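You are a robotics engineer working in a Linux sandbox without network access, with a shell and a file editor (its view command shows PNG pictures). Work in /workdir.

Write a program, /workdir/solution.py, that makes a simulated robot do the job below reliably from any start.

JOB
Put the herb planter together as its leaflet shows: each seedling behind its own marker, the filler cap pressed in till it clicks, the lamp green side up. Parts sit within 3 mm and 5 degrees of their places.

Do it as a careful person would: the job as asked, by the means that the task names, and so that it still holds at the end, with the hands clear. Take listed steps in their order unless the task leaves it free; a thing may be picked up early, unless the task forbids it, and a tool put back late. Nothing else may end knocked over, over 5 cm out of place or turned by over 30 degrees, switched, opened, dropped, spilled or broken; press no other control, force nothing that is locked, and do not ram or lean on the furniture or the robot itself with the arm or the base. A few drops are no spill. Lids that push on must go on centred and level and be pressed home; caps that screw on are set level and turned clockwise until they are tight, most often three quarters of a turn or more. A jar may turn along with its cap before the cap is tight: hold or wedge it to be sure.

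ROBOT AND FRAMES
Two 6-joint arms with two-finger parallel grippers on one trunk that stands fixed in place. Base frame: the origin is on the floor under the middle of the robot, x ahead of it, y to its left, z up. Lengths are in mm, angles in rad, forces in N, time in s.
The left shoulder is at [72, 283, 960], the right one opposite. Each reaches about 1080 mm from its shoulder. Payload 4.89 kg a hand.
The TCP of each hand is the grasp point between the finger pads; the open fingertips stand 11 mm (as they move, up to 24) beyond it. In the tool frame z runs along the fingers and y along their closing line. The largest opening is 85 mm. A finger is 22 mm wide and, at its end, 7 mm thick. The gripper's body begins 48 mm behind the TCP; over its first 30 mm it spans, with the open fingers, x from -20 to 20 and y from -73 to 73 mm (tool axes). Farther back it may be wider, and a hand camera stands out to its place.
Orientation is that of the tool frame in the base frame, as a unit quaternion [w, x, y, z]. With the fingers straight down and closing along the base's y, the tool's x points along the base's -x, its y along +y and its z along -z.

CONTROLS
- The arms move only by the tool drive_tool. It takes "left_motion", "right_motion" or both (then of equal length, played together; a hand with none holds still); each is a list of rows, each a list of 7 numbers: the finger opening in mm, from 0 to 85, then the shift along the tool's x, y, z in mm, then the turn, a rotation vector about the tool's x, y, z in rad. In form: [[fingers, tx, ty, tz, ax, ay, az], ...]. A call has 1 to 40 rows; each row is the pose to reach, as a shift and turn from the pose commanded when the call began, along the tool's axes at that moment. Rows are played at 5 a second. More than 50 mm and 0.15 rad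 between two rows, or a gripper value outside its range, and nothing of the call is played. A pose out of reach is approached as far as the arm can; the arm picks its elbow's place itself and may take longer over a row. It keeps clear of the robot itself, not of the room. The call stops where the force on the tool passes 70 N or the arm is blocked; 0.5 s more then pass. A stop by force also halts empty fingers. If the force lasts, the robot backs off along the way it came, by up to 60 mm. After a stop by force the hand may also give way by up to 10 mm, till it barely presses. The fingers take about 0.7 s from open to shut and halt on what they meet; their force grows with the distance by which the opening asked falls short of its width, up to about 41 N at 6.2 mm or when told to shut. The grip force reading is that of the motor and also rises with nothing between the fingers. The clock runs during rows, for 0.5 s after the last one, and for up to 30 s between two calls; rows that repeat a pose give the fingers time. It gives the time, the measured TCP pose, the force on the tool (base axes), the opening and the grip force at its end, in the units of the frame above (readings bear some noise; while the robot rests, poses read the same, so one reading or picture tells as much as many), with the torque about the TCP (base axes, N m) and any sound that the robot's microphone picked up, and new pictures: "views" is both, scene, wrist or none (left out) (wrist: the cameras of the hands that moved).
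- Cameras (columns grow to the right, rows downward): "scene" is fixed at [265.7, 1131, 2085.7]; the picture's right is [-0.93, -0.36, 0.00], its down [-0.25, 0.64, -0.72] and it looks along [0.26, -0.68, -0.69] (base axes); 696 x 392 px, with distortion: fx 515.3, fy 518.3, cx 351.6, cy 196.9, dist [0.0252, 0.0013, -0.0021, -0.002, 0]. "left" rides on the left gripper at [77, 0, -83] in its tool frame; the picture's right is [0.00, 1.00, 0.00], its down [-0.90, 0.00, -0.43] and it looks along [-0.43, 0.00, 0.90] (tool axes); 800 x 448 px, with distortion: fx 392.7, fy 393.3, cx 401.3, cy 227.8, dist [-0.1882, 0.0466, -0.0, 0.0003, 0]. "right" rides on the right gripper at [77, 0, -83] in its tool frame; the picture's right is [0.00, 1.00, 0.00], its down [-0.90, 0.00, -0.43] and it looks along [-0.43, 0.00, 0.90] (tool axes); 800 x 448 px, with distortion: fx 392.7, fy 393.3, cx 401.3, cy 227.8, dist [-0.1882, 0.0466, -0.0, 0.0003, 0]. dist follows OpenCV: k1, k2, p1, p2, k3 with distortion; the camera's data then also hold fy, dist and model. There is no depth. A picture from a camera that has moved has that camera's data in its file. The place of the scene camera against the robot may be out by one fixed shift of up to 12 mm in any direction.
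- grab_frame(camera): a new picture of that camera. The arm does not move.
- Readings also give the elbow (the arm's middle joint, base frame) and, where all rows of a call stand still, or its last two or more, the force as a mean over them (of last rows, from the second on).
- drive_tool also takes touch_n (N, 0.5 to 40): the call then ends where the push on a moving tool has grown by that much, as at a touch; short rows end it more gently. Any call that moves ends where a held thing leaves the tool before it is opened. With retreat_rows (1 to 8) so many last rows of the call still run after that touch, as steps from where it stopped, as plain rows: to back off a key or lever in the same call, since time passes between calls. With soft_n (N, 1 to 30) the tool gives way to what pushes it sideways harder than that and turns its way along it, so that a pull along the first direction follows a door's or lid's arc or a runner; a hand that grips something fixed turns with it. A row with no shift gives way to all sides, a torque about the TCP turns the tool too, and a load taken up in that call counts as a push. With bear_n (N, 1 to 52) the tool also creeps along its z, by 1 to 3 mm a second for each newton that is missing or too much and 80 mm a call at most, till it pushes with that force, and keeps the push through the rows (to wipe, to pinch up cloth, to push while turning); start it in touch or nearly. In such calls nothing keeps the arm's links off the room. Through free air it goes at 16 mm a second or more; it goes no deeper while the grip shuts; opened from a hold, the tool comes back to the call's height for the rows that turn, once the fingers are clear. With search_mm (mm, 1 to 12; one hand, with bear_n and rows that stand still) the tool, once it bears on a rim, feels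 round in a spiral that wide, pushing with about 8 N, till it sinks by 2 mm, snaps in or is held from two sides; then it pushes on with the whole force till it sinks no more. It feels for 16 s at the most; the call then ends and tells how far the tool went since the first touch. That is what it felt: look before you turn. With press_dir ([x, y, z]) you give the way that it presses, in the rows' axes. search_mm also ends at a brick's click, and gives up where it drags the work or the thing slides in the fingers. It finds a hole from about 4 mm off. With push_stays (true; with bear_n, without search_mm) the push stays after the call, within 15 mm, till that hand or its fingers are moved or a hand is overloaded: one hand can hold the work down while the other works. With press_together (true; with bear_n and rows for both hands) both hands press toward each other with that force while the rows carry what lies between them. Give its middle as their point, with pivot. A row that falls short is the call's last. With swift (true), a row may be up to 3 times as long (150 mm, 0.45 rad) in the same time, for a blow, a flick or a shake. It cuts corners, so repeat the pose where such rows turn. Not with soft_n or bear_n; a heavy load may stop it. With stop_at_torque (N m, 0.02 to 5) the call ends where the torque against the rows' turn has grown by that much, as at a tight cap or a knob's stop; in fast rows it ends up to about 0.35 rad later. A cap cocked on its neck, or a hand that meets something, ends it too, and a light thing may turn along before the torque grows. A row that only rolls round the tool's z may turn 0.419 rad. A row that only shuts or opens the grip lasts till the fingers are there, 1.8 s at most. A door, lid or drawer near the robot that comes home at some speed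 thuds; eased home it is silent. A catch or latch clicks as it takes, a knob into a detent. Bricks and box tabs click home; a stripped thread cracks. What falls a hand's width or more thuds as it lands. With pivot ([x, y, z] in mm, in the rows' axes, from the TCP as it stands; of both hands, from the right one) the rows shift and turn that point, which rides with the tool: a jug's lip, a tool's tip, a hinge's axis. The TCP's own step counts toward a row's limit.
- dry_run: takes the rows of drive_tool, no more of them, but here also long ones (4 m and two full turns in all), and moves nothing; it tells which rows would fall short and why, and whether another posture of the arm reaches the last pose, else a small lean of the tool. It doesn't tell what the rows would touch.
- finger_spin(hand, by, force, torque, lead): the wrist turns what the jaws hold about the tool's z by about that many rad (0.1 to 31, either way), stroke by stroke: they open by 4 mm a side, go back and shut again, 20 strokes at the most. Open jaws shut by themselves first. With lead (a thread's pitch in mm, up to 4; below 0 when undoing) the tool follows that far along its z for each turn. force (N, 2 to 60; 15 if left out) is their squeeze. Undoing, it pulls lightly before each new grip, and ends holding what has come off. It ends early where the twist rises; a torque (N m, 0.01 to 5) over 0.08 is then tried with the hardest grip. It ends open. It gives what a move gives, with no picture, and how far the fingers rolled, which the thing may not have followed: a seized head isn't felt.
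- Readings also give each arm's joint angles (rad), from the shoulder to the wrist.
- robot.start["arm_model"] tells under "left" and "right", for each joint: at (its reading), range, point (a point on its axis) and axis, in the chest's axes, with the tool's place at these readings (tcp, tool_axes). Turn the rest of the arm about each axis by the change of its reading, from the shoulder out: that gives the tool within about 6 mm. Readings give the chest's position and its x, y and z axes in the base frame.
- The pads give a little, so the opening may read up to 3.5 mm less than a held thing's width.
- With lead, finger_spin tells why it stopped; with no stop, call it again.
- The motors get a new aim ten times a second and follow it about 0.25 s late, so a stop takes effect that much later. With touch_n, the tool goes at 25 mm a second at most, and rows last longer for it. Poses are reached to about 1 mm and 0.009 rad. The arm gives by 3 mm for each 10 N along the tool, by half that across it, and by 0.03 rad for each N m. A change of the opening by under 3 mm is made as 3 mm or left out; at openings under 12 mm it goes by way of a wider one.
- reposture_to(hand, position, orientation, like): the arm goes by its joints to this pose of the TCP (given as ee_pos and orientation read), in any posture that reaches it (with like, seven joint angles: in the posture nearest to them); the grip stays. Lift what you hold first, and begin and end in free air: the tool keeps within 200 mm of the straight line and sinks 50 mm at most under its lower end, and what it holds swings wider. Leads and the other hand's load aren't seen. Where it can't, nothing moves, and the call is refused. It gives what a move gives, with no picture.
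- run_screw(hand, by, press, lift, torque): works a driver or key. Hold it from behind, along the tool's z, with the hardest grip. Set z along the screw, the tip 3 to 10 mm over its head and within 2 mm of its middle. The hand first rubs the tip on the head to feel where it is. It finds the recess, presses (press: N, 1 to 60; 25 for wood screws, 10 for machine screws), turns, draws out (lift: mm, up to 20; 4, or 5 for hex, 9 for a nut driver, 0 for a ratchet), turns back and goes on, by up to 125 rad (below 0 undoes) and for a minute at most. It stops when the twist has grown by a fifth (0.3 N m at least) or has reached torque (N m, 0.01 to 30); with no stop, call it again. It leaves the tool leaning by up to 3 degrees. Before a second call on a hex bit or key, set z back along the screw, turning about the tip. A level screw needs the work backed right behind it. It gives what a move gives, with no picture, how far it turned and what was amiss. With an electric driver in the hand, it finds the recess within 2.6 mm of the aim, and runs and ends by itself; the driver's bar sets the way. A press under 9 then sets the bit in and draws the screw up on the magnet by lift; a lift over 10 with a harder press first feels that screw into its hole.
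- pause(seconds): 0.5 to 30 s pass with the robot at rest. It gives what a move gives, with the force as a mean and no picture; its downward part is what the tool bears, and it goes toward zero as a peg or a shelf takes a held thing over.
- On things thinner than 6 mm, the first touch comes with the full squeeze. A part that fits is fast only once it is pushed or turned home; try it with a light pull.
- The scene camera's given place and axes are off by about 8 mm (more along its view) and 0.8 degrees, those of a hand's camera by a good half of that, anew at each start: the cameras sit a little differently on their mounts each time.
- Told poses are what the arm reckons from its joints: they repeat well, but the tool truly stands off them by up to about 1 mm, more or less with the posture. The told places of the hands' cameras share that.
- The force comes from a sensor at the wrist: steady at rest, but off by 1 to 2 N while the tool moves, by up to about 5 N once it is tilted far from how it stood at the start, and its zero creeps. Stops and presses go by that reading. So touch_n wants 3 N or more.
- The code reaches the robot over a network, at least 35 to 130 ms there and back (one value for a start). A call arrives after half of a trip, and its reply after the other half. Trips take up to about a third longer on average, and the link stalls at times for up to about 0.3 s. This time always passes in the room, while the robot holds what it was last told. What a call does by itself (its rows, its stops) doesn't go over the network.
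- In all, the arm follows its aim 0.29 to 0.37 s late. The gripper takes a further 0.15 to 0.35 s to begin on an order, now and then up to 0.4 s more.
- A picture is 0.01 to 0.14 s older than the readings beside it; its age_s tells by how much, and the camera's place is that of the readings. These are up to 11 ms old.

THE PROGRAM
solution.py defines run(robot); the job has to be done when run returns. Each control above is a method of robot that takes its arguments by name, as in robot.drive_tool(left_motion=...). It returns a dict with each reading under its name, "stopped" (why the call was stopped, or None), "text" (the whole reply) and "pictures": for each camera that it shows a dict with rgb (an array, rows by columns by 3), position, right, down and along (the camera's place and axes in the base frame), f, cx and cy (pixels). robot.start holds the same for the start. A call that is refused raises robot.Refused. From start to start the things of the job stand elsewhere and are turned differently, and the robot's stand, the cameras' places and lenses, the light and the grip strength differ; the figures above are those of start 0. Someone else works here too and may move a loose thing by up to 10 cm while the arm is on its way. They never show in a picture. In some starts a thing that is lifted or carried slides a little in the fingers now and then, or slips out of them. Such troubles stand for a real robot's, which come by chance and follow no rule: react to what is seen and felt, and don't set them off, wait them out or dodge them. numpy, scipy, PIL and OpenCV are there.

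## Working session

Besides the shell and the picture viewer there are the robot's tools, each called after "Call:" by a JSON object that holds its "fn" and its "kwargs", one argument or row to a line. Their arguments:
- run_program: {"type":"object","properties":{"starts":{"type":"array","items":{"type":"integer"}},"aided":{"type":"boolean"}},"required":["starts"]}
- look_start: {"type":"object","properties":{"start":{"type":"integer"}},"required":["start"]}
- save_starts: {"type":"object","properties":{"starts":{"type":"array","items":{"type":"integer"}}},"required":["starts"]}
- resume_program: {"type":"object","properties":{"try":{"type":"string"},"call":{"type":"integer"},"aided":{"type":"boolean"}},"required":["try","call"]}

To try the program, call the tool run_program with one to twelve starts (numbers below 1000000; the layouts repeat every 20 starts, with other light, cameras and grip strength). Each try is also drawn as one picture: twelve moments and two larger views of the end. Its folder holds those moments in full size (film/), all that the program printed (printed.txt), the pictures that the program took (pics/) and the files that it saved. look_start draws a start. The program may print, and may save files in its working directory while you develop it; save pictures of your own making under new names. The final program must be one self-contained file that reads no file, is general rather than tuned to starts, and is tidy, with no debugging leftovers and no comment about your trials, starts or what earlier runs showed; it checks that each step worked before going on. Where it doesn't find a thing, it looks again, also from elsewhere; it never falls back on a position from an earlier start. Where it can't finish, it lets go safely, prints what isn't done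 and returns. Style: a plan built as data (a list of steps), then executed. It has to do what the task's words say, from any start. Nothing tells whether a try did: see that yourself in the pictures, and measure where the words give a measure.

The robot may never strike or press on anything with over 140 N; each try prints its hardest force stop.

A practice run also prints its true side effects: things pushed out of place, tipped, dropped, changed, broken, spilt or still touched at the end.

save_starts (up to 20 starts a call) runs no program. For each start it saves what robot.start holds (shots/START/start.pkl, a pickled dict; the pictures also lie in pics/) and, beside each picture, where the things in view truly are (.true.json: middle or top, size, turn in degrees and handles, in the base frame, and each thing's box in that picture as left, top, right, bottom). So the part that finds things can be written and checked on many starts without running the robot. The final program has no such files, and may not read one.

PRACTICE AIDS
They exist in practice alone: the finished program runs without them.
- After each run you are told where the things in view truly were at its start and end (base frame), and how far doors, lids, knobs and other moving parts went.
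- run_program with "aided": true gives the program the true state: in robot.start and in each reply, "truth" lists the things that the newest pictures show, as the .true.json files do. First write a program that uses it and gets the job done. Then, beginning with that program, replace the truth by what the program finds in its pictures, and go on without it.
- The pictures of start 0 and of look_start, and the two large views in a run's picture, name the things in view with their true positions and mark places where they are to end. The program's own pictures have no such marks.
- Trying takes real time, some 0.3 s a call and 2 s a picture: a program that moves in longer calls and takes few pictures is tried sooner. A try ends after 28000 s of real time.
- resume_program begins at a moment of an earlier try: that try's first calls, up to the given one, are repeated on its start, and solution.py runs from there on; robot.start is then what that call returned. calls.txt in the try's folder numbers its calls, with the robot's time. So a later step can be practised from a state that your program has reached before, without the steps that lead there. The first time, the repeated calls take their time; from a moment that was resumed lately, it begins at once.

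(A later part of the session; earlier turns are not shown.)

```bash
cd /workdir; cat src/f_steps.py
```

```text
# ---------------------------------------------------------------- the plan

# point: where the pads meet the part; heading: 0 closes along its y; bite: how far the
# fingertips go beyond the point; squeeze and spread: the openings to hold and to clear it;
# tilts: how far the tool may lean from the part's z; cost: how much other grips are preferred;
# soft: the part bears only a few newtons; face: for a part that lies flat, the side of it that is
# up. That then takes the place of its z, and the pads' lowest corners go down to what it lies on.
Grip = namedtuple('Grip', 'point heading width bite squeeze spread tilts cost soft face', defaults=(False, 0))
UPRIGHT = (0, 10, 20, 30, 38, 45, 52, -10, -20, -30, -38, -45, -52)
STEEP = (52, 60, 70, -60, -70)
CROSSWISE = (77, 90, 105, -77, -90, -105)
UPENDED = (120, 135, -120, -135)
ASLANT = (0, 20, -20, 32, -32, 45, -45)
GRIPS = {
    'float': [Grip((0, 0, -16), 0, 12, 10, 0, 32, UPRIGHT[:7], 0),
              Grip((0, 0, -22), 0, 12, 2, 0, 32, STEEP, 15),
              Grip((0, 0, -50), 0, 12, 6, 0, 32, CROSSWISE, 10)],
    'deck': [*[Grip((x, 12, -8), heading, width, bite, 0, width + 12, tilts, cost)
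               for x in (-36, 36) for heading in (90, 270) for width, bite, tilts, cost in (
                   (30, 11, (0,), 0), (30, 5, (0,), 15), (33, 8, (14, -14), 15), (36, 4, (26, -26), 30))],
             *[Grip((0, -34.4, -4), heading, 51, 4.5, 0, 62, (0,), 40) for heading in (0, 180)]],
    'cup': [Grip((0, 0, -5), 0, 56, 15, 48.5, 68, UPRIGHT, 0),
            Grip((0, 0, -5), 0, 56, 7, 48.5, 68, UPRIGHT + STEEP[1:], 16),
            Grip((0, 0, -7), 0, 56, 10, 48.5, 68, CROSSWISE, 0),
            Grip((0, 0, -38), 0, 39, 6, 35, 62, UPENDED, 10)],
    'seedling': [Grip((0, 0, -8), 0, 35, 7, 31, 47, UPRIGHT + STEEP[1:], 0, soft=True),
                 Grip((0, 0, -6), 0, 35, 5, 31, 47, UPRIGHT[:2], 15, soft=True),
                 Grip((0, 0, -12), 0, 35, 10, 31, 47, CROSSWISE, 0, soft=True)],
    'marker': [*[Grip((0, 0, -7), heading, 38, bite, 0, 49, tilts, 28 - 2 * bite) for heading in (90, 270)
                 for bite, tilts in ((14, UPRIGHT), (9, UPRIGHT + STEEP[1:] + UPENDED))],
               *[Grip((0, 0, -12), heading, 3, 8, 0, 18, (0, 20, 35, 50, 65, -20, -35, -50, -65), 25)
                 for heading in (0, 180)],
               *[Grip(point, heading + back, width, 0.3, 0, width + 8, (tilt,), cost + abs(tilt) / 2, face=face)
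                 for point, heading, width, tilts, cost in (
                     ((0, 0, -7), 90, 38, ASLANT, 15), ((0, 0, -38), 90, 12, ASLANT, 25), ((0, 0, -25), 0, 50, (0,), 35),
                     ((13, 0, -13), 0, 26, ASLANT[3:], 30), ((-13, 0, -13), 0, 26, ASLANT[3:], 30))
                 for tilt in tilts for face in (1, -1) for back in (0, 180)]],
    'cap': [Grip((0, 0, -5), 0, 36, 6.3, 33, 48, UPRIGHT[:1], 0),
            Grip((0, 0, -5), 0, 36, 4.5, 33, 48, UPRIGHT, 6),
            Grip((0, 0, -7), 0, 36, -2, 33, 48, (45, 52, 60, -45, -52) + UPENDED, 15)],
    'post': [Grip((0, 0, -40), 0, 14, 14, 0, 34, UPRIGHT[:7], 0),
             Grip((0, 0, -65), 0, 14, 14, 0, 34, UPRIGHT[3:7], -3),
             *[Grip((0, 0, -65), 0, 14, bite, 0, 34, (tilt, -tilt), 30 - 3 * bite)
               for tilt, bite in ((70, 2), (60, 0), (48, -2.5))],
             Grip((0, 0, -100), 0, 14, 5, 0, 34, (90, -90), 10)],
    'lamp': [Grip((x, 0, -6), heading, 36, bite, 0, 50, UPRIGHT, abs(x) / 3 + 34 - 2 * bite)
             for bite in (17, 9) for x in (0, -25, 25, -50, 50) for heading in (0, 180)],
}
FINGERTIPS = Grip((0, 0, 0), 0, 0, 0, 0, 0, UPRIGHT[:3], 0)

# gauges: the big parts on which the right and the left camera are calibrated.
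Survey = namedtuple('Survey', 'title gauges')
# seat: the part's top on its base; entry: how far it goes in; hover: how far over its seat it is
# lined up; drop: how far over it it may be let go; push: the force with which it may feel for its
# hole; hides: it hides its base from the hand that holds it; loose: its seat does not centre it,
# so it is measured more closely.
Insert = namedtuple('Insert', 'title kind base seat entry hover drop push hides loose', defaults=(0, 10, False, False))
Press = namedtuple('Press', 'title kind forces')
Check = namedtuple('Check', 'title')

COLUMNS = {'sage': -CUP_PITCH, 'dill': 0.0, 'mint': CUP_PITCH}
PLAN = [
    Survey('find the parts', ('deck', 'trough')),
    Insert('float into its tube', 'float', 'trough', (*FLOAT_AT, 36), 35, 50),
    Insert('deck onto the trough', 'deck', 'trough', (0, 0, 10), 6, 56, drop=2, hides=True),
    *[Insert(f'net cup for the {herb}', 'cup', 'deck', (COLUMNS[herb], CUP_ROW, 10), 45, 60, drop=16)
      for herb in reversed(HERBS)],
    *[Insert(f'{herb} seedling', f'{herb} seedling', 'deck', (COLUMNS[herb], CUP_ROW, 27), 53, 66,
             drop=10, push=0, loose=True) for herb in HERBS],
    *[Insert(f'{herb} marker', f'{herb} marker', 'deck', (COLUMNS[herb], SLOT_ROW, 26), 24, 38, drop=6)
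      for herb in HERBS],
    Insert('filler cap into its hole', 'cap', 'deck', (*CAP_AT, 14), 5, 26, drop=3),
    Press('filler cap pressed till it clicks', 'cap', (12, 20, 28, 36, 44, 52)),
    Insert('left post', 'post', 'deck', (-POST_SPAN, CUP_ROW, 154), 45, 67),
    Insert('right post', 'post', 'deck', (POST_SPAN, CUP_ROW, 154), 45, 67),
    Insert('lamp, green side up', 'lamp', 'deck', (0, CUP_ROW, 151), 19, 34, hides=True),
    Check('last look at the planter'),
]
MOST_TRIES = 12

# ---------------------------------------------------------------- handling parts

STAND_OFF = 70.0
PAD_GIVE = 0.1  # mm for each N of grip
IN_HAND = (0.3, 0.8, 0.3, 0.5, 0.5, 0.8)  # likely errors of a held part as it was gripped
# How it may have slid since, the commoner way first: how far sunk, how far swung, and likely errors.
SLIDES = [((2.5, 5, 8, 11, -3, -7, -11), (0,), (0.4, 1.2, 0.3, 0.6, 0.6, 1.5)),
          ((0, 6, -6), (-5, 5, -10, 10, -16, 16), (0.5, 4, 0.5, 2, 0.6, 3))]
SIDESTEPS = (0, 0, 3, -3, 5.5, -5.5)  # along the camera's sight, for one try at a seat after another
# A pose to take a part from or bring it to; lax: how much of the usual room the hand may do without.
Berth = namedtuple('Berth', 'at entry hover drop push lax', defaults=(0,))
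Way = namedtuple('Way', 'cost arm grip hold tool')  # hold: the tool in the part's frame
LAXITIES = (0, 3)


def holds(shape, grips):
    """The ways to grip a part: their cost, the grip, and the tool in the part's frame."""
    ways = []
    for grip in grips:
        for tilt in grip.tilts:
            tool = shift(*grip.point) @ turn(X, 90 * grip.face) @ turn(Z, grip.heading) @ turn(Y, -tilt) @ DOWN
            tool = tool @ shift(-11 * np.sign(tilt) * abs(grip.face), 0, grip.bite - fingertip(grip.width))
            if shape.distance(carry(tool, hand_points(grip.spread)[2]), 20).min() > 3:
                ways.append((grip.cost + 3 * (tilt < 0), grip, tool))
    return ways


def squared(held, planned, point):
    """A part's pose in the tool's frame, once the pads have centred it and squared it to themselves."""
    axes = swing(held[:3, :3] @ planned[1, :3], Y) @ pose(held[:3, :3])
    return shift(*carry(held, point) * [1, 0, 1]) @ axes @ shift(*-point)


def seen_in_hand(views, kind, gripped, squash):
    """A held part's fit in the tool's frame, and whether it has slid from the pose it was gripped in."""
    down, pads = -views[-1].tool[2, :3], 12 * Z
    views, frame = [view.in_tool_frame() for view in views], shift(*pads) @ swing(Z, down * [1, 0, 1])

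    def seen(guess, freedom):
        found = fit(views, kind, squash @ guess, freedom, frame=frame)
        return found._replace(at=found.at @ inverse(squash @ guess) @ guess)

    best = first = seen(gripped, IN_HAND)
    for depths, swings, freedom in SLIDES:
        if best.edges < 0.82:
            fits = [seen(shift(*sunk * down) @ about(pads, turn(Y, swung)) @ gripped, freedom)
                    for sunk, swung in product(depths, swings)]
            best = max([best] + [found for found in fits if good(found)
                                 and min(found.edges - best.edges, merit(found) - merit(best)) > 0.1], key=merit)
    return best, best is not first


def sits(shape, at, seat, within=3.0):
    """Whether a pose is that of a seat, within so many mm, and five degrees for every three of them."""
    seat = nearest(shape, seat, at)
    x, y, _ = carry(at - seat, -Z * min(shape.height / 2, 25))
    return max(np.hypot(x, y), abs(carry(at - seat, shape.skin)[:, 2]).max() - 0.8, 0.6 * turned(at, seat)) < within


class Hands(Bench):
    """Takes parts up and puts them down."""

    def best_way(self, arm, grip, hold, thing, berth, limit=np.inf):
        """The easiest way for the hand to meet a part in a berth; its cost is endless if there is none."""
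        things, lax, best = self.others(thing), berth.lax, Way(np.inf, arm, grip, hold, None)
        floor = min(self.table + BOARD, carry(berth.at, thing.shape.skin)[:, 2].min())
        for count, spun in enumerate(spins(thing.shape, berth.at)):
            tool = spun @ hold
            lean = angle(tool[:3, 2], -Z)
            cost = lean / 10 + (lean / 17) ** 2 + 40 * count * thing.shape.half_turn
            if cost > min(limit, best.cost) or not all(
                    arm.reaches(stop, 4 - lax) for stop in (tool, tool @ shift(z=-STAND_OFF), shift(z=berth.hover) @ tool)):
                continue
            posture = arm.posture(tool)
            cost += abs(posture.roll) / 60 + 60 / (posture.slack + 5)
            cost += 12 * sum(apart(tool, failed) < 15 and turned(tool, failed) < 25 for failed in self.letdowns)
            if cost > min(limit, best.cost):
                continue
            gaps, drop = self.gaps(arm, tool, grip.width, things, floor=floor), berth.drop
            for _ in range(4):
                if drop and -drop - lax < gaps.min() < 0:
                    rise = min(0.3 - gaps.min(), drop)
                    tool, drop = shift(z=rise) @ tool, drop - rise
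                    gaps = self.gaps(arm, tool, grip.width, things, floor=floor)
            passes = [(tool @ shift(z=-back), grip.spread) for back in (0, 15, 35, STAND_OFF)]
            for stop, opening in passes + [(shift(z=berth.hover * share) @ tool, grip.width) for share in (0.5, 1)]:
                if gaps.min() >= -lax:
                    gaps = np.minimum(gaps, self.gaps(arm, stop, opening, things, floor=floor))
            cost += 6 * np.sum(np.clip(1 - gaps / 10, 0, 1) ** 2)
            if gaps.min() >= -lax and cost < best.cost:
                best = Way(cost, arm, grip, hold, tool)
        return best

    def way_in(self, arm, berth):
        """The way to bring the held thing into a berth, if need be with less than the usual room."""
        for lax in LAXITIES:
            way = self.best_way(arm, arm.grip, inverse(arm.hold), arm.load, berth._replace(lax=lax))
            if way.cost < np.inf:
                return way
        return None

    def choose(self, thing, start, goal, options):
        """The arm and grip with which a thing can be both taken from one berth and put into another."""
        best = Way(np.inf, None, None, None, None)
        for cost, arm, grip, hold in options:
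            take = self.best_way(arm, grip, hold, thing, start, best.cost - cost)
            cost += take.cost
            if cost < best.cost:
                cost += self.best_way(arm, grip, hold, thing, goal, best.cost - cost).cost
                best = take._replace(cost=cost) if cost < best.cost else best
        return best

    def options(self, thing, berth=None):
        """All arms and grips for a thing, or those that can meet it in a berth."""
        return [(cost, arm, grip, hold) for cost, grip, hold in holds(thing.shape, GRIPS[thing.family])
                for arm in self.arms if not berth or self.best_way(arm, grip, hold, thing, berth).cost < np.inf]

    def rests(self, thing, at):
        """Berths in which a thing may wait: in its holder, where it is at a pose, or in front of the trough."""
        shape, lying = thing.shape, Thing(thing.kind, at)
        if thing.stand is not None:
            yield Berth(thing.stand, shape.socket, 60, 3, 8 * (not shape.leafy))
        spots = [(*lying.middle[:2], lying.skin[:, 2].min())]
        spots += [(*carry(trough.at, (0, -125, 0))[:2], self.table) for trough in self.all('trough')]
        leans = [0] * (0 in shape.stands) + [lean for lean in shape.lies if lean < 120]
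        for spot, lean in product(spots, leans):
            for yaw in range(0, 360, 30) if lean else [0]:
                rest = shift(*spot) @ shape.resting(turn(X, lean), yaw)
                skin = carry(rest, shape.skin)
                if (spot[2] < self.table + 12 and skin[:, 0].min() > WORKSPACE[0, 0] + 25
                        and all(other.distance(skin, 10).min() > 8 for other in self.others(thing))):
                    yield Berth(rest, 0, 40, 4, 0)

    def detour(self, thing, start, goal):
        """A way to a rest from which a thing can go to its goal, or else to one at which it
        at least lies in the open or is no longer upside down."""
        takes, puts = self.options(thing, start), self.options(thing, goal)
        best = Way(np.inf, None, None, None, None), None
        for rest in self.rests(thing, thing.at):
            way = self.choose(thing, start, rest, takes)
            if way.cost < best[0].cost:
                onward = self.choose(thing, rest._replace(drop=0), goal, puts).cost
                gain = thing.at[2, 2] < -0.5 or np.linalg.norm(Thing(thing.kind, rest.at).middle - thing.middle) > 45
                cost = way.cost + (min(onward, 200) if gain else onward)
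                best = (way._replace(cost=cost), rest) if cost < best[0].cost else best
        return best

    def pick(self, things, goal):
        """The thing that is the easiest to bring to a goal, the way to take it, and the rest
        at which it has to change grips, if any."""
        for lax in LAXITIES:
            starts = {thing: Berth(thing.at, 0, goal.hover, 0, 0, lax) for thing in things}
            ways = {thing: self.choose(thing, start, goal, self.options(thing)) for thing, start in starts.items()}
            thing = min(ways, key=lambda thing: ways[thing].cost)
            way, rest = (ways[thing], None) if ways[thing].cost < np.inf else self.detour(thing, starts[thing], goal)
            if way.cost < np.inf:
                return thing, way, rest
        thing.doubtful = True
        raise Trouble(f'there is no way to grip the {thing.kind}')

    def fetch(self, thing, way, rise):
        """Takes a thing and lifts it clear."""
        arm, grip, hold = way.arm, way.grip, inverse(thing.at) @ way.tool
        arm.opening = grip.spread
        views = [self.go(arm, way.tool @ shift(z=-STAND_OFF), look=True)]
        self.letdowns.append(way.tool)
        self.confirm(thing, views)
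        arm.move(thing.at @ hold @ shift(z=-STAND_OFF))
        thing.doubtful, arm.grip = True, grip
< truncated lines 251-302 >
... 1.2), (6, 3.5), (-beyond, 1.2)):
            if not stopped and left() > max(height, -beyond) + 0.5:
                stopped = arm.feel(-Z * (left() - max(height, -beyond)), stride)
        for search in ({}, {'search_mm': 3}, {'search_mm': 3}):
            if touched(stopped) and berth.push and left() > 2:
                arm.push(berth.push, **search)
                if search and left() > berth.entry - early - 3:
                    break
        return left()

    def release(self, arm):
        """Opens the fingers and draws the hand back. Returns a picture of what it has left."""
        if arm.load:
            arm.load.doubtful, arm.load = True, None
        arm.fingers(arm.grip.spread)
        arm.grip = None
        return arm.move(arm.drawn_in(arm.aim @ shift(z=-STAND_OFF)), look=True)

    def set_down(self, arm, berths):
        """Puts the held thing into the first of the berths that takes it."""
        for berth in berths:
            if way := self.way_in(arm, berth):
                self.go(arm, shift(z=berth.hover) @ way.tool)
                if self.lower(arm, way.tool, berth, 0) < max(6, berth.entry / 2):
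                    break
                arm.move(shift(z=way.tool[2, 3] + berth.hover - arm.aim[2, 3]) @ arm.aim)
        else:
            arm.feel(-Z * (arm.load.skin[:, 2].min() - self.table), 3.5)
        self.release(arm)

    def put_back(self, arm):
        thing = arm.load
        homes = [] if self.holder(Thing(thing.kind, thing.home)) else [Berth(thing.home, 0, 60, 3, 0)]
        self.set_down(arm, [*homes, *self.rests(thing, thing.home)])


# ---------------------------------------------------------------- doing the steps

class Job(Hands):
    """Carries the steps of a plan out, and keeps track of those that are done."""

    def __init__(self, robot, plan):
        super().__init__(robot, ['trough', *(step.kind for step in plan if isinstance(step, Insert)), 'leaflet'])
        self.plan = plan
        self.done = {}  # the steps that are done, each with its part
        self.troubles = Counter()  # how often each step has gone wrong
        self.missing[0].fitted = True

    def undone(self):
        return [step for step in self.plan if step not in self.done]

    def carry_out(self, step):
        action = {Survey: self.survey, Insert: self.insert, Press: self.press, Check: self.check}[type(step)]
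        self.done[step] = action(step)

    def the(self, kind):
        """The known things of a kind, after a search of the table if there are none."""
        for sweeps in ([], SWEEPS):
            self.comb(sweeps)
            if self.all(kind):
                return self.all(kind)[0]
        raise Trouble(f'the {kind} is not to be seen')

    def berth(self, step):
        return Berth(self.the(step.base).at @ shift(*step.seat), step.entry, step.hover, step.drop, step.push)

    def seated(self, thing, at, step):
        """Whether a pose is a step's seat. A loose part is first tried for better than is needed."""
        return sits(thing.shape, at, self.berth(step).at, 2.3 if step.loose and self.troubles[step] < 3 else 3.2)

    def base(self):
        """The part by which the planter's place is told."""
        return next((deck for deck in self.all('deck') + self.missing if deck.kind == 'deck' and deck.fitted),
                    next(iter(self.all('trough')), None))

    # ------------------------------------------------------------ the steps

    def survey(self, step):
        albums = [(self.calibrate(arm, gauge), self.half(arm)) for arm, gauge in zip(self.arms, step.gauges)]
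        for arm, (views, _) in zip(self.arms, albums):
            self.balance(arm, views)
        middle = self.the('trough').at[1, 3]
        self.region = np.c_[WORKSPACE[:, 0], [middle - TABLE_SPAN, middle + TABLE_SPAN]]
        self.gather('leaflet', [([view for views, _ in albums for view in views], WORKSPACE)], 0)
        self.gather_all(self.missing, albums, 3)
        albums.clear()
        self.comb(SWEEPS[1:])

    def insert(self, step):
        loose = [thing for thing in self.all(step.kind) if not thing.fitted]
        arm = next((arm for arm in self.arms if arm.load), None)
        if arm and arm.load not in loose:
            self.put_back(arm)
            raise Trouble('another part was in the hand')
        thing = next((thing for thing in loose if not arm and self.seated(thing, thing.at, step)), None)
        if not thing:
            thing = self.deliver(arm or self.take(step), step)
        thing.fitted, thing.doubtful = True, False
        return thing

    def take(self, step):
        """Gets a part for a step into a hand that can bring it to its seat. Returns the arm."""
        for _ in range(4):
            if all(thing.fitted for thing in self.all(step.kind)):
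                self.comb(SWEEPS)
            goal = self.berth(step)
            loose = [thing for thing in self.all(step.kind) if not thing.fitted]
            if not loose:
                raise Trouble(f'no {step.kind} is to be seen')
            thing, way, rest = self.pick(loose, goal)
            if step.hides and not rest:
                self.preview(step, thing, way)
            self.fetch(thing, way, step.hover)
            if not rest:
                return way.arm
            self.set_down(way.arm, [rest, Berth(thing.home, 0, step.hover, 4, 0)])
            self.hunt(thing)
        raise Trouble(f'the {step.kind} does not come to lie handily')

    def preview(self, step, thing, way):
        """Measures a step's base with the empty hand, from over the pose that it is going to have."""
        arm, tool = way.arm, self.best_way(way.arm, way.grip, way.hold, thing, self.berth(step)).tool
        arm.opening = OPEN
        self.confirm(self.the(step.base), [self.go(arm, arm.drawn_in(shift(z=rise) @ tool), look=True)
                                           for rise in (130, 60)])

    def line_up(self, arm, step):
        """Brings the held thing over its seat, by sight. Returns the tool's pose with the thing
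        seated, and how far over that it has to be let go."""
        thing, planned, base = arm.load, arm.gripped, self.the(step.base)
        way = self.way_in(arm, self.berth(step))
        if not way:
            raise Trouble(f'the {thing.kind} cannot be brought to its seat as it is held')
        early = round((way.tool @ arm.hold)[2, 3] - self.berth(step).at[2, 3], 2)
        above = shift(z=step.hover - early) @ way.tool
        views = [self.go(arm, arm.drawn_in(shift(z=14) @ above), look=True), arm.move(above, look=True)]
        for last in (False, False, True):
            self.look_at_load(arm, views)
            if apart(arm.gripped, planned) > 3 or turned(arm.gripped, planned) > 3:
                raise Trouble(f'the {thing.kind} has slid in the fingers')
            if not step.hides:
                self.confirm(base, views)
            hover = shift(z=step.hover) @ nearest(thing.shape, self.berth(step).at, thing.at)
            motion = hover @ inverse(thing.at)
            if last or apart(hover, thing.at) < 1.5 and turned(hover, thing.at) < 0.5:
                break
            views[1] = arm.move(motion @ arm.aim, look=True)
        sidestep = unit(np.cross(arm.aim[:3, 1], Z)) * SIDESTEPS[arm.misses] * bool(step.push)
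        goal = pose((motion @ arm.aim)[:3, :3], (motion @ views[1].tool)[:3, 3] + sidestep)
        arm.move(shift(*arm.aim[:3, 3] - arm.at[:3, 3]) @ goal)
        return shift(z=-step.hover) @ goal, early

    def deliver(self, arm, step):
        """Puts the held thing into its seat, lets go and looks at it."""
        thing = arm.load
        goal, early = self.line_up(arm, step)
        berth = self.berth(step)
        if self.lower(arm, goal, berth, early) > np.clip(step.entry / 2, 3, 6):
            arm.move(shift(z=goal[2, 3] + step.hover - arm.aim[2, 3]) @ arm.aim)
            arm.misses += 1
            self.the(step.base).doubtful = arm.misses == (2 if step.hides else 3)
            raise Trouble(f'the {thing.kind} did not go in')
        thing.at = nearest(thing.shape, berth.at, thing.at)
        arm.hold = inverse(arm.at) @ thing.at
        found = self.measure(thing, [self.release(arm)], SEATED)
        if step.loose or not (good(found) and weight(found) > 1.1 and self.seated(thing, found.at, step)):
            self.hunt(thing)
            if thing in self.missing or not self.seated(thing, thing.at, step):
                raise Trouble(f'the {thing.kind} does not sit right')
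        return thing

    def press(self, step):
        cap = self.the(step.kind)
        berth = Berth(cap.at, 0, 20, 0, 0)
        way = min((self.best_way(arm, grip, hold, cap, berth) for _, grip, hold in holds(cap.shape, [FINGERTIPS])
                   for arm in self.arms), key=lambda way: way.cost)
        if way.cost == np.inf:
            raise Trouble(f'there is no way to press the {cap.kind}')
        arm, hold, heard = way.arm, inverse(cap.at) @ way.tool, any('snap' in arm.sounds for arm in self.arms)
        arm.opening = 0
        self.confirm(self.base(), [self.go(arm, way.tool @ shift(z=-STAND_OFF), look=True)])
        arm.move(shift(z=10) @ cap.at @ hold)
        arm.grip, arm.sounds = FINGERTIPS, ''
        if not touched(arm.feel(-Z * 16, 1.5)):
            cap.doubtful = True
            raise Trouble(f'the {cap.kind} is not under the fingers')
        for force in step.forces:
            arm.push(force)
            if heard or 'snap' in arm.sounds:
                break
        self.release(arm)
        if not heard and 'snap' not in arm.sounds:
            print(f'No click was heard from the {cap.kind}; it is looked at instead.')
            views = self.look_around(arm, cap.middle)
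            self.confirm(self.base(), views)
            if self.measure(cap, views, STANDING).at[2, 3] > cap.at[2, 3]:
                raise Trouble(f'the {cap.kind} is not home')
        return cap

    def check(self, step):
        base = self.the('deck')
        views = self.look_around(self.handiest(base.middle), base.middle + 50 * Z, FROM_THE_FRONT)
        self.confirm(base, views)
        for thing in self.mounted():
            thing.doubtful = self.astray(thing, views)
        if any(thing.doubtful for thing in self.things):
            raise Trouble('a part does not seem to sit right')

    # ------------------------------------------------------------ putting things right

    def mounted(self):
        """The parts that sit in the planter's trough and deck."""
        return [thing for thing in self.things if thing.fitted and thing.kind not in ('trough', 'deck')]

    def astray(self, thing, views):
        """Whether the pictures show that a thing is not in the seat that it was put in."""
        step = next(step for step, part in self.done.items() if part is thing and isinstance(step, Insert))
        seat = self.berth(step).at
        found = self.measure(thing, views, SEATED)
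        if good(found):
            return not sits(thing.shape, found.at, seat, 4.5)
        return found.colours < 0.3 or found.count > 40 and found.edges < 0.4

    def gone(self, thing, views):
        """Whether a thing has left its place; if it has not, its pose is noted anew."""
        found = self.measure(thing, views, TUMBLED if thing.doubtful and not thing.fitted else None)
        if good(found):
            self.relocate(thing, found.at)
        return not good(found) and (thing.doubtful or found.count > 40)

    def seek(self, things, album):
        for thing in things:
            self.lose(thing)
        self.gather_all(things, album, 5)

    def covered(self):
        """Whether a loose deck may hide the trough. Level and at its seat's height it is in the
        trough, and so tells where that stands."""
        step = next(step for step in self.plan if isinstance(step, Insert) and step.kind == 'deck')
        for deck, trough in product(self.all('deck'), self.all('trough')):
            if deck.fitted or trough.distance(deck.skin, 20).min() > 15:
                return False
            seat = shift(z=self.berth(step).at[2, 3] - deck.at[2, 3]) @ levelled(deck.at)
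            if sits(deck.shape, deck.at, seat) and apart(seat, trough.at) < 40:
                self.relocate(trough, seat @ inverse(shift(*step.seat)))
        return self.base().kind == 'trough'

    def hunt(self, thing):
        """Finds a thing again whose place is in doubt, and whatever it may have upset."""
        spot = np.r_[np.clip(thing.middle[:2], *self.region), min(thing.middle[2], self.table + 60)]
        views = self.look_around(self.handiest(spot), spot)
        album = [(views, spot[:2] + [[-170], [170]])]
        near = [other for other in self.solid() if other.distance(spot[None])[0] < 150 or other is thing]
        self.seek([other for other in near if not other.fitted and self.gone(other, views)], album)
        if self.base() in near and not self.covered() and self.gone(self.base(), views):
            self.seek([self.base()], album)
        if self.base() in self.things:
            strays = [other for other in self.mounted() if other in near and self.astray(other, views)]
            self.done = {step: part for step, part in self.done.items() if part not in strays}
            for other in strays:
                other.fitted = False
            self.seek(strays, album)
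        for other in near:
            other.doubtful = False
        self.comb(SWEEPS)

    def recover(self):
        """Frees the hands after a trouble, unless it is worth going on, and finds what is in doubt."""
        for arm in self.arms:
            if arm.load:
                arm.setbacks += 1
                self.look_at_load(arm, [arm.look()])
                if arm.setbacks > 6 or arm.misses == len(SIDESTEPS):
                    self.put_back(arm)
            elif arm.grip:
                self.release(arm)
        while doubts := [thing for thing in self.things if thing.doubtful]:
            self.hunt(doubts[0])

    def finish(self):
        """Lets go of what is still held and takes both hands away."""
        for arm, _ in product(self.arms, range(3)):
            try:
                if arm.load:
                    self.look_at_load(arm, [arm.look()])
                    self.put_back(arm)
                elif arm.grip:
                    self.release(arm)
                self.park(arm)
            except Trouble as trouble:
                print(f'While clearing away: {trouble}')


def run(robot):
    job = Job(robot, PLAN)
    while job.undone() and job.troubles[job.undone()[0]] < MOST_TRIES:
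        try:
            job.recover()
            job.carry_out(job.undone()[0])
        except Trouble as trouble:
            step = job.undone()[0]
            job.troubles[step] += 1
            print(f'{step.title}: {trouble}')
    job.finish()
    print('Not done: ' + '; '.join(step.title for step in job.undone()) if job.undone() else 'The planter is done.')
```

```bash
cd /workdir; sed -n 245,308p src/f_steps.py; cat src/d_arms.py
```

```text
        arm.opening = grip.spread
        views = [self.go(arm, way.tool @ shift(z=-STAND_OFF), look=True)]
        self.letdowns.append(way.tool)
        self.confirm(thing, views)
        arm.move(thing.at @ hold @ shift(z=-STAND_OFF))
        thing.doubtful, arm.grip = True, grip
        if arm.feel(arm.aim[:3, 2] * STAND_OFF, 5):
            if apart(arm.at, thing.at @ hold) > 3:
                raise Trouble(f'the hand met something on its way to the {thing.kind}')
            hold = inverse(thing.at) @ arm.aim @ shift(z=-1.5)
        views.append(arm.move(thing.at @ hold, look=True))
        for some in (views[1:], views):
            self.confirm(thing, some)
        miss = carry(inverse(arm.at), (thing.at @ hold)[:3, 3]) * [1, 1, 0]
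        if np.linalg.norm(miss) > 0.7:
            arm.move(arm.aim @ shift(*miss))
        if grip.face:
            arm.feel(-Z * 4, 0.6, force=3)
        held = inverse(arm.at) @ thing.at
        if grip.soft:
            arm.pinch(grip.width)
        else:
            arm.fingers(grip.squeeze)
        if not (arm.pinches or grip.soft) or not (grip.squeeze or grip.width) - 4 < arm.width < grip.width + 3:
            raise Trouble(f'the fingers missed the {thing.kind}')
        self.letdowns.pop()
        if thing.stand is None and self.holder(thing):
            self.things, thing.stand = self.things + self.holder(thing), thing.at
        thing.home, thing.doubtful = thing.at, False
        arm.load, arm.setbacks, arm.misses, arm.sounds = thing, 0, 0, ''
        arm.hold = arm.gripped = squared(held, inverse(hold), carry(hold, fingertip(grip.width) * Z))
        self.look_at_load(arm, [arm.move(shift(z=rise) @ arm.aim, look=True)])

    def look_at_load(self, arm, views):
        """Sees how the held thing sits in the fingers, and whether it is still there."""
        thing, grip, tool = arm.load, arm.grip, views[-1].tool
        span = arm.width + PAD_GIVE * arm.pressure
        squash = pose(np.diag([1, np.clip(span / grip.width, 0.8, 1) if grip.squeeze else 1, 1]))
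        found, slid = seen_in_hand(views, thing.kind, arm.gripped, squash)
        if slid:
            arm.gripped = found.at
        if not arm.pinches and (found.edges < 0.5 or found.colours < 0.45 or not grip.soft):
            arm.load, thing.doubtful = None, True
            raise Trouble(f'the {thing.kind} has left the {arm.side} hand')
        arm.hold = found.at if good(found) else arm.gripped
        thing.at = tool @ arm.hold

    def lower(self, arm, goal, berth, early):
        """Lowers the held thing by feel till the tool is at its goal, or early mm over it.
        Returns how far it stayed over that."""
        def left():
            return arm.at[2, 3] - goal[2, 3] - early

        stopped = arm.feel(-Z * max(0.1, left() + early - berth.entry - 4), 3.5)
        if not stopped:
            arm.trim(shift(z=berth.entry + 4) @ goal)
        beyond = 3 if berth.push and not early else 0.5 - min(early, 0.5)
        for height, stride in ((berth.entry - early - 6, 1.2), (6, 3.5), (-beyond, 1.2)):
            if not stopped and left() > max(height, -beyond) + 0.5:
                stopped = arm.feel(-Z * (left() - max(height, -beyond)), stride)
        for search in ({}, {'search_mm': 3}, {'search_mm': 3}):
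            if touched(stopped) and berth.push and left() > 2:
                arm.push(berth.push, **search)
                if search and left() > berth.entry - early - 3:

# ---------------------------------------------------------------- the arms

OPEN = 85.0
Posture = namedtuple('Posture', 'slack roll pan aslant bones')


class Arm:
    """One arm with its hand, its camera and what it holds."""

    def __init__(self, robot, side):
        self.robot, self.side = robot, side
        self.sign = 1 if side == 'left' else -1
        self.shoulder = np.array([60.0, 420.0 * self.sign, 960.0])
        self.mount, self.balance = np.eye(4), np.ones(3)
        self.calibrated = False
        self.opening = OPEN
        self.grip = None     # the grip in use, from the approach till the hand is clear again
        self.load = None     # the thing in the hand
        self.gripped = None  # its pose in the tool's frame as it was taken
        self.hold = None     # that pose as it was last seen
        self.setbacks = 0    # troubles since it was taken
        self.misses = 0      # how many of them were failures to get it in
        self.sounds = ''     # what was heard since then
        self.read(robot.start)
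        self.aim = self.at

    def read(self, reply):
        w, x, y, z = reply[f'{self.side}_orientation']
        self.at = pose(Rotation.from_quat([x, y, z, w]).as_matrix(), reply[f'{self.side}_ee_pos'])
        self.width = reply[f'{self.side}_grip_width']
        self.pressure = reply[f'{self.side}_finger_force']
        self.sounds += str(reply.get('heard') or '')
        self.reply = reply
        if self.load:
            self.load.at = self.at @ self.hold

    @property
    def pinches(self):
        """Whether the jaws, at rest, bear on something."""
        return self.width > self.opening + 1.5 or self.opening > 0 and self.pressure > 0.6

    def posture(self, tool):
        """The reach left at a pose, the turns of the last and the first joint, how far the tool
        leans out of the arm's plane, and points in the links."""
        along = tool[:3, 2]
        wrist = tool[:3, 3] - 242 * along
        x, y, _ = wrist - self.shoulder
        pan = np.arctan2(y, x) + self.sign * np.arcsin(134 / max(np.hypot(x, y), 135))
        left = np.array([-np.sin(pan), np.cos(pan), 0])
        pivot = unit(np.cross(along, left))
        knee = wrist - 100 * pivot
        end = knee + 134 * self.sign * left
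        span, line = np.linalg.norm(end - self.shoulder), unit(end - self.shoulder)
        near = (span ** 2 + 425 ** 2 - 392 ** 2) / (2 * span)
        elbow = self.shoulder + near * line + np.sqrt(max(425 ** 2 - near ** 2, 0)) * np.cross(line, left)
        roll = np.arctan2(-tool[:3, 0] @ np.cross(pivot, along), -tool[:3, 0] @ pivot)
        bones = [a + np.arange(count)[:, None] / count * (b - a) for a, b, count in (
            (wrist + 50 * along, wrist, 1), (wrist, knee, 3), (knee, end, 3), (end, elbow, 9))]
        return Posture(817 - span, np.degrees(roll), np.degrees(pan), 90 - angle(along, left), np.vstack(bones))

    def reaches(self, tool, spare=4):
        if angle(tool[:3, 2], -Z) > 80 - spare:
            return False
        posture = self.posture(tool)
        return spare <= posture.slack < 520 and abs(posture.roll) < 170 - spare and abs(posture.aslant) < 62 - spare

    def drawn_in(self, tool, by=0):
        """A pose moved toward the shoulder by so much, or as far as it takes to reach it."""
        toward = unit((self.shoulder - tool[:3, 3]) * [1, 1, 0])
        while by < 400 and self.posture(shift(*toward * by) @ tool).slack < 4:
            by += 8
        return shift(*toward * by) @ tool

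    def bearing(self, tool):
        """A pose's place, its turn about the upright as the last joint is wound, and its lean after that."""
        level, posture = swing(tool[:3, 2], -Z) @ tool, self.posture(tool)
        yaw = np.degrees(np.arctan2(-level[1, 0], -level[0, 0]))
        yaw += 360 * round((posture.pan + posture.roll - yaw) / 360)
        return np.r_[tool[:3, 3], yaw, rotvec(turn(Z, -yaw) @ tool @ inverse(DOWN))]

    def line(self, start, goal, stride, swivel=6, eased=False):
        """Poses on the way to a goal; what hangs upright at both ends stays upright."""
        a, b = self.bearing(start), self.bearing(goal)
        turning = abs(b[3] - a[3]) + np.degrees(np.linalg.norm(b[4:] - a[4:]))
        steps = max(apart(start, goal) / stride, turning / swivel, 0.1) * (1.5 if eased else 1)
        shares = np.linspace(0, 1, int(np.ceil(steps)) + 1)[1:]
        if eased:
            shares = shares ** 2 * (3 - 2 * shares)
        return [shift(*c[:3]) @ turn(Z, c[3]) @ twist(c[4:]) @ DOWN for c in a + shares[:, None] * (b - a)]

    def drive(self, poses, views='none', **guards):
        """Plays poses as rows. Tells why it was stopped, if it was."""
        while poses:
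            count = min([40] + [k for k, tool in enumerate(poses) if k and turned(self.aim, tool) > 150])
            played, poses = poses[:count], poses[count:]
            steps = [inverse(self.aim) @ tool for tool in played]
            rows = [[float(value) for value in (self.opening, *step[:3, 3], *rotvec(step))] for step in steps]
            try:
                self.read(self.robot.drive_tool(**{f'{self.side}_motion': rows},
                                                views='none' if poses else views, **guards))
            except self.robot.Refused as refusal:
                raise Trouble(f'a move of the {self.side} arm was refused: {refusal}') from None
            astray = apart(played[-1], self.at) > 4 or turned(played[-1], self.at) > 2
            self.aim = self.at if astray or self.reply['stopped'] else played[-1]
            if self.reply['stopped']:
                return self.reply['stopped']
        return None

    def move(self, *goals, look=False):
        """Goes through free air by straight lines, and takes a picture at the end if asked."""
        for corners in (goals, goals[-1:]):
            poses = [self.aim]
            for goal in corners:
                poses += self.line(poses[-1], goal, 35 if self.load else 45, eased=True)
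            stopped = self.drive(poses[1:] + poses[-1:], views='wrist' if look else 'none')
            if stopped:
                raise Trouble(f'the {self.side} arm was {stopped}')
            if self.aim is not self.at:
                break
        if apart(self.at, goals[-1]) > 8:
            raise Trouble(f'the {self.side} arm fell short')
        if len(poses) > 3:
            self.aim = shift(*0.6 * (self.at[:3, 3] - self.aim[:3, 3])) @ self.aim
        return View(self.reply['pictures'][self.side], self) if look else None

    def look(self):
        """A picture from where it is, once the fingers are at rest."""
        self.fingers(self.opening)
        return View(self.robot.grab_frame(camera=self.side)['pictures'][self.side], self)

    def trim(self, goal, within=0.25):
        """Goes to a pose close by, making up for what the arm lags behind its aim."""
        for _ in range(3):
            self.move(shift(*self.aim[:3, 3] - self.at[:3, 3]) @ goal)
            if apart(self.at, goal) < within:
                break

    def feel(self, way, stride, force=5):
        """Goes straight by so much, or till it touches something. Tells why it stopped, if it did."""
        start, was = self.aim, self.at[:3, 3]
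        stopped = self.drive(self.line(start, shift(*way) @ start, stride), touch_n=force)
        if touched(stopped):
            self.aim = shift(*unit(way) * (unit(way) @ (self.at[:3, 3] - was))) @ start
        return stopped

    def push(self, force, **search):
        """Presses straight down on what it touches."""
        self.drive([self.aim] * 6, bear_n=force, press_dir=[float(-v) for v in self.aim[2, :3]], **search)
        self.aim = self.at

    def fingers(self, opening):
        self.opening = opening
        for _ in range(3):
            if not self.drive([self.aim] * 4):
                break

    def pinch(self, width):
        """Shuts on a soft part. Jaws that halt on it short of the opening asked make up for that with a
        jerk. So they come up to it first, and go on by a small change, which is made a little larger."""
        self.fingers(width)
        for _ in range(2):
            self.fingers(self.width - 2.4)
            if np.mean([self.robot.pause(seconds=0.5)[f'{self.side}_finger_force'] for _ in range(4)]) > 0.55:
                break


def touched(stopped):
    return 'as was asked' in (stopped or '')
```

```bash
cd /workdir; cat src/e_bench.py
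```

```text
# ---------------------------------------------------------------- the table top

WORKSPACE = np.array([(590, -720), (1170, 720)])
TABLE_SPAN = 505.0  # how far to either side of the trough parts are looked for
# Likely errors of a pose, as fit takes them.
STANDING = (0.5, 0.5, 6, 3, 3, 1.5)  # of a part that was sighted upright
TUMBLED = (6, 6, 6, 4, 4, 5)         # of one that was sighted in another way
KNOWN = (0.7, 0.7, 3, 2.5, 2.5, 0.6)  # of one that was measured before
LEVEL = (0.05, 0.05, 3, 2.5, 2.5, 0.6)  # of such a one that stands
STEADY = (0.1, 0.1, 0.6, 2, 2, 0.6)  # of the planter
SEATED = (1, 1, 1, 2, 2, 1.5)  # of a part that was put in
# Pictures of the left half of the table, as x, y, yaw and tilt; those of the right half mirror them.
SWEEPS = [[(780, y, 0, 20) for y in (460, 240, 20)],
          [(690, y, 25, -10) for y in (520, 300, 80)] + [(950, y, -30, 15) for y in (80, 300, 520)]]
# Pictures of one spot, as yaw and tilt.
ALL_ROUND = ((-70, 10), (0, -10), (70, 10))
FAR_APART = ((-75, 28), (0, -20), (75, 28))
FROM_THE_FRONT = ((-40, 30), (0, 35), (40, 30))


def good(found, edges=0.56):
    return found.edges > edges and found.colours > 0.55 and found.count > 20


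def merit(found):
    return found.edges + 0.4 * found.colours


def weight(found):
    """How strongly pictures speak for a fit."""
    return (found.edges - 0.5) * found.count ** 0.5


def leaning(target, yaw, tilt, distance):
    """The tool's pose from which its camera looks at a point."""
    axes = turn(Z, yaw) @ turn(Y, -tilt) @ DOWN
    return shift(*target) @ axes @ pose(LENS[:3, :3]) @ shift(z=-distance) @ inverse(LENS)


def spins(shape, at):
    """The poses that look like a given one, that one first where the part is not round."""
    if shape.rounded:
        level = np.degrees(np.arctan2(-at[2, 1], -at[2, 0])) if angle(at[:3, 2], Z) > 10 else 0
        return [at @ turn(Z, level + spin) for spin in range(0, 360, 15)]
    return [at, at @ turn(Z, 180)] if shape.half_turn else [at]


def nearest(shape, seat, at):
    """Of the poses that look like seat, the one that is the least turn away from at."""
    if shape.rounded:
        return pose((swing(at[:3, 2], seat[:3, 2]) @ at)[:3, :3], seat[:3, 3])
    return min(spins(shape, seat), key=lambda spun: turned(spun, at))


class Bench:
    """What is known of the table top, and the ways over it."""

    def __init__(self, robot, kinds):
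        self.arms = [Arm(robot, side) for side in ('right', 'left')]
        self.things = []
        self.missing = [Thing(kind) for kind in kinds]
        self.letdowns = []  # the tool's poses in grips that failed
        self.ghosts = []    # sightings that a closer look disproved: the part's kind and its pose
        self.table = 750.0
        self.region = WORKSPACE

    def all(self, kind):
        return [thing for thing in self.things if thing.kind == kind]

    def others(self, *left_out):
        return [thing for thing in self.things if thing not in left_out]

    def solid(self, *left_out):
        """The parts that are in no hand, and can hide one another."""
        held = [arm.load for arm in self.arms]
        return [thing for thing in self.others(*left_out, *held) if thing.kind not in ('holder', 'leaflet')]

    def holder(self, thing):
        """The holder that a thing stands in, if it stands on a board."""
        foot = thing.at @ shift(z=-thing.shape.height)
        on_board = abs(foot[2, 3] - self.table - BOARD) < 4.5 and angle(foot[:3, 2], Z) < 8
        return [Thing('holder', foot @ shift(z=thing.shape.socket))] * bool(on_board and thing.shape.socket)

    def relocate(self, thing, at):
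        """Notes a thing's new pose; the planter moves as a whole."""
        if thing.fitted:
            motion = at @ inverse(thing.at)
            for part in self.things:
                part.at = motion @ part.at if part.fitted else part.at
        thing.at = at

    def lose(self, thing):
        self.things.remove(thing)
        self.missing.insert(0, thing)

    # ------------------------------------------------------------ getting about

    def gaps(self, arm, tool, opening, things, load=None, floor=None):
        """The room that a pose leaves to the floor and to each thing, beyond a safe margin."""
        groups = [carry(tool, points) for points in hand_points(round(opening))]
        groups += [arm.posture(tool).bones, np.zeros((0, 3)) if load is None else carry(tool, load)]
        points = np.vstack(groups)
        margins = np.repeat([1, 3, 6, 64, 2], [len(group) for group in groups])
        floor = self.table + BOARD if floor is None else floor
        return np.array([(points[:, 2] - margins).min() - floor]
                        + [(thing.distance(points, margins + 20) - margins).min() for thing in things])

    def route(self, arm, goal):
        """Corners of a way to a pose that keeps the arm and its load clear of everything."""
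        load = carry(arm.hold, arm.load.shape.skin) if arm.load else None
        things = self.others(arm.load)

        def room(tool):
            return self.gaps(arm, tool, arm.opening, things, load)

        ends = [(end, room(end)) for end in (arm.aim, goal)]

        def clear(tool, margin):
            needed = np.min([gaps - 2 + 0.2 * apart(tool, end) for end, gaps in ends], axis=0)
            return arm.reaches(tool, 0) and (room(tool) >= np.minimum(needed, margin)).all()

        top = max(arm.aim[2, 3], goal[2, 3])
        for margin in (18, 6):
            for rise, back in sorted(product((0, 30, 70, 120, 170, 230), (0, 90, 200)), key=sum):
                corners = [arm.drawn_in(shift(z=top + rise - end[2, 3]) @ end, back) for end, _ in ends] + [goal]
                legs = [leg for leg in zip([arm.aim] + corners, corners) if not np.allclose(*leg, atol=1e-3)]
                if all(clear(tool, margin) for leg in legs for tool in arm.line(*leg, 22, 9)):
                    return [end for _, end in legs] or [goal]
        raise Trouble(f'there is no clear way for the {arm.side} arm')

    def park(self, arm):
        rest = shift(500, 500 * arm.sign, 1100) @ DOWN
        if apart(arm.aim, rest) > 10:
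            arm.move(*self.route(arm, rest))

    def go(self, arm, goal, look=False):
        """Takes an arm to a pose, with the other one out of its way."""
        for other in self.arms:
            if other is not arm:
                self.park(other)
        return arm.move(*self.route(arm, goal), look=look)

    def look_over(self, arm, target, yaw, tilt):
        """A picture of a point, from above the tallest part."""
        ceiling = max([self.table + 210] + [thing.skin[:, 2].max() for thing in self.solid() if thing.fitted]) + 25
        for distance in range(280, 520, 10):
            tool = leaning(target, yaw, tilt, distance)
            if carry(tool, np.vstack(hand_points(OPEN)))[:, 2].min() > ceiling:
                break
        arm.opening, tool = OPEN, arm.drawn_in(tool)
        for _ in range(8):
            if self.gaps(arm, tool, OPEN, self.things).min() < 15:
                tool = arm.drawn_in(shift(z=12) @ tool, 16)
        return self.go(arm, tool, look=True)

    def look_around(self, arm, target, angles=ALL_ROUND):
        facing = arm.posture(leaning(target, 0, 0, 300)).pan * (angles != FROM_THE_FRONT)
        return [self.look_over(arm, target, facing + yaw, tilt) for yaw, tilt in angles]

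    def sweep(self, arm, stops):
        return [self.look_over(arm, (x, y * arm.sign, self.table + 40), yaw * arm.sign, tilt)
                for x, y, yaw, tilt in stops]

    def handiest(self, target):
        """The free arm that has the least far to reach to a point."""
        return min((arm for arm in self.arms if not arm.load), key=lambda arm: np.linalg.norm(target - arm.shoulder))

    # ------------------------------------------------------------ finding things

    def measure(self, thing, views, freedom=None, reach=4.0, calibrate=False):
        """Fits a thing to pictures, from where it is thought to be."""
        views = [view for view in views if view.covers(thing.skin)] or views
        guess = thing.at
        if not freedom and angle(guess[:3, 2], Z) < 1.5:
            guess, freedom = levelled(guess), STEADY if thing.fitted else LEVEL
        return fit(views, thing.kind, guess, freedom or KNOWN, self.solid(thing) + self.holder(thing), reach,
                   shift(*thing.middle), calibrate)

    def confirm(self, thing, views):
        """Makes sure that a thing is where it was, and notes its pose more exactly."""
        found = self.measure(thing, views)
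        if good(found) or found.edges > 0.7 and found.count > 100:
            self.relocate(thing, found.at)
        elif found.colours < 0.4 or found.count > 20 and (found.edges < 0.4 or apart(found.at, thing.at) > 2.5):
            thing.doubtful = True
            raise Trouble(f'the {thing.kind} is not where it was')

    def stances(self, thing, effort):
        """Poses to search for, with the search's step and their likely errors.

        By effort: as laid out, turned any way, fallen over, on top of something, leaning on something.
        """
        shape = thing.shape
        big = shape.skin[:, 0].max() > 100
        step = 7.0 if big else 3.0 if effort < 2 else 4.5
        stride = min(15, np.degrees(1.6 * step / shape.skin[:, 0].max()))
        feet = [thing.skin[:, 2].min() - self.table] if thing.fitted and thing.at is not None else shape.stands
        yaws, leans = np.arange(0, 180 if shape.half_turn and effort < 2 else 360, stride), [turn(X, 0)]
        if effort == 0:
            yaws = [side + off for side in range(0, 180 if shape.half_turn else 360, 90)
                    for off in stride * np.arange(-2, 3)]
        if effort > 1 and (thing.fitted or thing.kind == 'leaflet') or effort == 1 and shape.rounded:
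            feet = []
        elif effort > 1:
            feet = (0, BOARD) if effort == 2 else range(0, 100, 11)
            leans += [turn(X, lean) for lean in shape.lies] + [turn(Y, lean) for lean in shape.edgewise]
        if effort > 2 and big and thing.at is not None:
            yaws = np.degrees(np.arctan2(thing.at[1, 0], thing.at[0, 0])) + stride * np.arange(-8, 9)
        if effort > 3 and big:
            leans += [turn(axis, lean) for axis in (X, Y) for lean in (-28, -14, 14, 28)]
        elif effort > 3:
            leans += [turn(X, lean) @ turn(Z, spin) for lean in range(15, 180, 15)
                      for spin in ([0] if shape.rounded else range(0, 180, 30))]
        poses = [shift(z=self.table + foot) @ shape.resting(lean, yaw) for foot, lean in product(feet, leans)
                 for yaw in ([0] if shape.rounded and abs(lean[2, 2]) > 0.999 else yaws)]
        return poses, step, STANDING if effort < 2 else TUMBLED

    def sightings(self, thing, views, region, effort, least):
        """Fits at the poses at which the pictures show a thing's kind, with at least a share of its edges."""
        stances, step, freedom = self.stances(thing, effort)
        rough = not views[0].arm.calibrated
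        guesses = search(views, thing.shape, stances, *np.clip(region, *self.region), step) if stances else []
        fits = [self.measure(Thing(thing.kind, guess), views, freedom, step * (2 if rough else 1.5), rough)
                for guess in guesses]
        return [found for found in fits if good(found, least)
                or not rough and found.edges > 0.68 and found.colours > 0.35 and found.count > 100]

    def believable(self, kind, at):
        """Whether a sighting is neither of a part that is known nor one that was disproved.
        A part without colours is also easily seen in the edges of others, and then lies within them."""
        new = Thing(kind, at)
        if any(kind == ghost and apart(at, where) < 12 and turned(at, nearest(new.shape, where, at)) < 20
               for ghost, where in self.ghosts):
            return False
        axis = carry(at, np.linspace(0, -new.shape.height, 12)[:, None] * Z)
        if not new.shape.patches and any(np.mean(thing.distance(axis, 10) < 5) > 0.4 for thing in self.solid()):
            return False
        core = new.middle + 0.8 * (new.skin - new.middle)
        return all(np.linalg.norm(new.middle - thing.middle) > 20
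                   and np.mean(thing.distance(core, opaque=True) < -1) < 0.06
                   for thing in self.things if thing.family == new.family)

    def gather(self, kind, albums, effort, least=0.56):
        """Notes the missing things of a kind that sets of pictures show, each within its region.
        A weak sighting is looked at from nearby first."""
        wanted = [thing for thing in self.missing if thing.kind == kind]
        fits = [found for album in albums if wanted for found in self.sightings(wanted[0], *album, effort, least)]
        for found in sorted(fits, key=lambda found: (merit(found) - 0.85) * found.count ** 0.5, reverse=True):
            if not wanted or not self.believable(kind, found.at):
                continue
            sure = good(found) and weight(found) > 1.7 and (wanted[0].shape.patches or effort == 0)
            if not sure and kind != 'leaflet' and all(arm.calibrated for arm in self.arms):
                seen = Thing(kind, found.at)
                found = self.measure(seen, self.look_around(self.handiest(seen.middle), seen.middle), TUMBLED)
                if not good(found) or weight(found) < 0.8:
                    self.ghosts.append((kind, seen.at))
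                    continue
            thing = wanted.pop(0)
            if thing.at is None:
                thing.at = nearest(thing.shape, found.at, turn(Z, -45))
            self.relocate(thing, nearest(thing.shape, found.at, thing.at))
            self.missing.remove(thing)
            self.things.append(thing)

    def gather_all(self, things, albums, efforts):
        """Gathers with growing effort. A fallen part has to show well while there are poses left to try."""
        for effort, kind in product(range(efforts), dict.fromkeys(thing.kind for thing in things)):
            self.gather(kind, albums, effort, 0.46 if effort == 0 else 0.66 if 1 < effort < efforts - 1 else 0.56)

    def half(self, arm):
        """An arm's half of the table."""
        return np.c_[WORKSPACE[:, 0], sorted([-60 * arm.sign, WORKSPACE[1, 1] * arm.sign])]

    def comb(self, sweeps):
        """Searches the whole table for missing parts, from one set of directions after another."""
        for stops in sweeps:
            if any(thing.kind != 'leaflet' for thing in self.missing):
                free = [arm for arm in self.arms if not arm.load]
                albums = [(self.sweep(arm, stops), self.half(arm) if len(free) > 1 else WORKSPACE) for arm in free]
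                self.gather_all(self.missing, albums, 4)

    def calibrate(self, arm, kind):
        """Finds how a camera sits on its hand, from all round a big part. Returns the pictures."""
        arm.move(shift(z=max(0, 1080 - arm.aim[2, 3])) @ arm.aim)
        for thing in self.all(kind):
            self.lose(thing)
        for stops in SWEEPS:
            views = self.sweep(arm, stops)
            for effort in range(2):
                self.gather(kind, [(views, WORKSPACE)], effort)
            if self.all(kind):
                break
        else:
            raise Trouble(f'the {kind} is not to be seen')
        gauge = self.all(kind)[0]
        views += self.look_around(arm, gauge.at[:3, 3], FAR_APART)
        for reach in (12, 3):
            found = self.measure(gauge, views, (1, 1, 3, 8, 8, 8), reach, calibrate=True)
            gauge.at, arm.mount = found.at, found.mount
        if found.edges < 0.7:
            arm.mount = np.eye(4)
            raise Trouble(f'the pictures of the {kind} disagree')
        height = found.at[2, 3] - gauge.shape.height - gauge.shape.stands[0]
        self.table = (self.table + height) / 2 if any(other.calibrated for other in self.arms) else height
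        arm.calibrated = True
        return views

    def balance(self, arm, views):
        """Sets a camera's colours so that the trough is white."""
        for trough in self.all('trough'):
            points = carry(trough.at, trough.shape.patches[0][1])
            seen = np.vstack([view.smooth[tuple(view.project(points[view.shows(points)]).astype(int).T[::-1])]
                              for view in views])
            if len(seen):
                arm.balance = 1 / np.median(seen / seen.mean(axis=1, keepdims=True), axis=0)
        for view in views:
            view.cache.clear()
```

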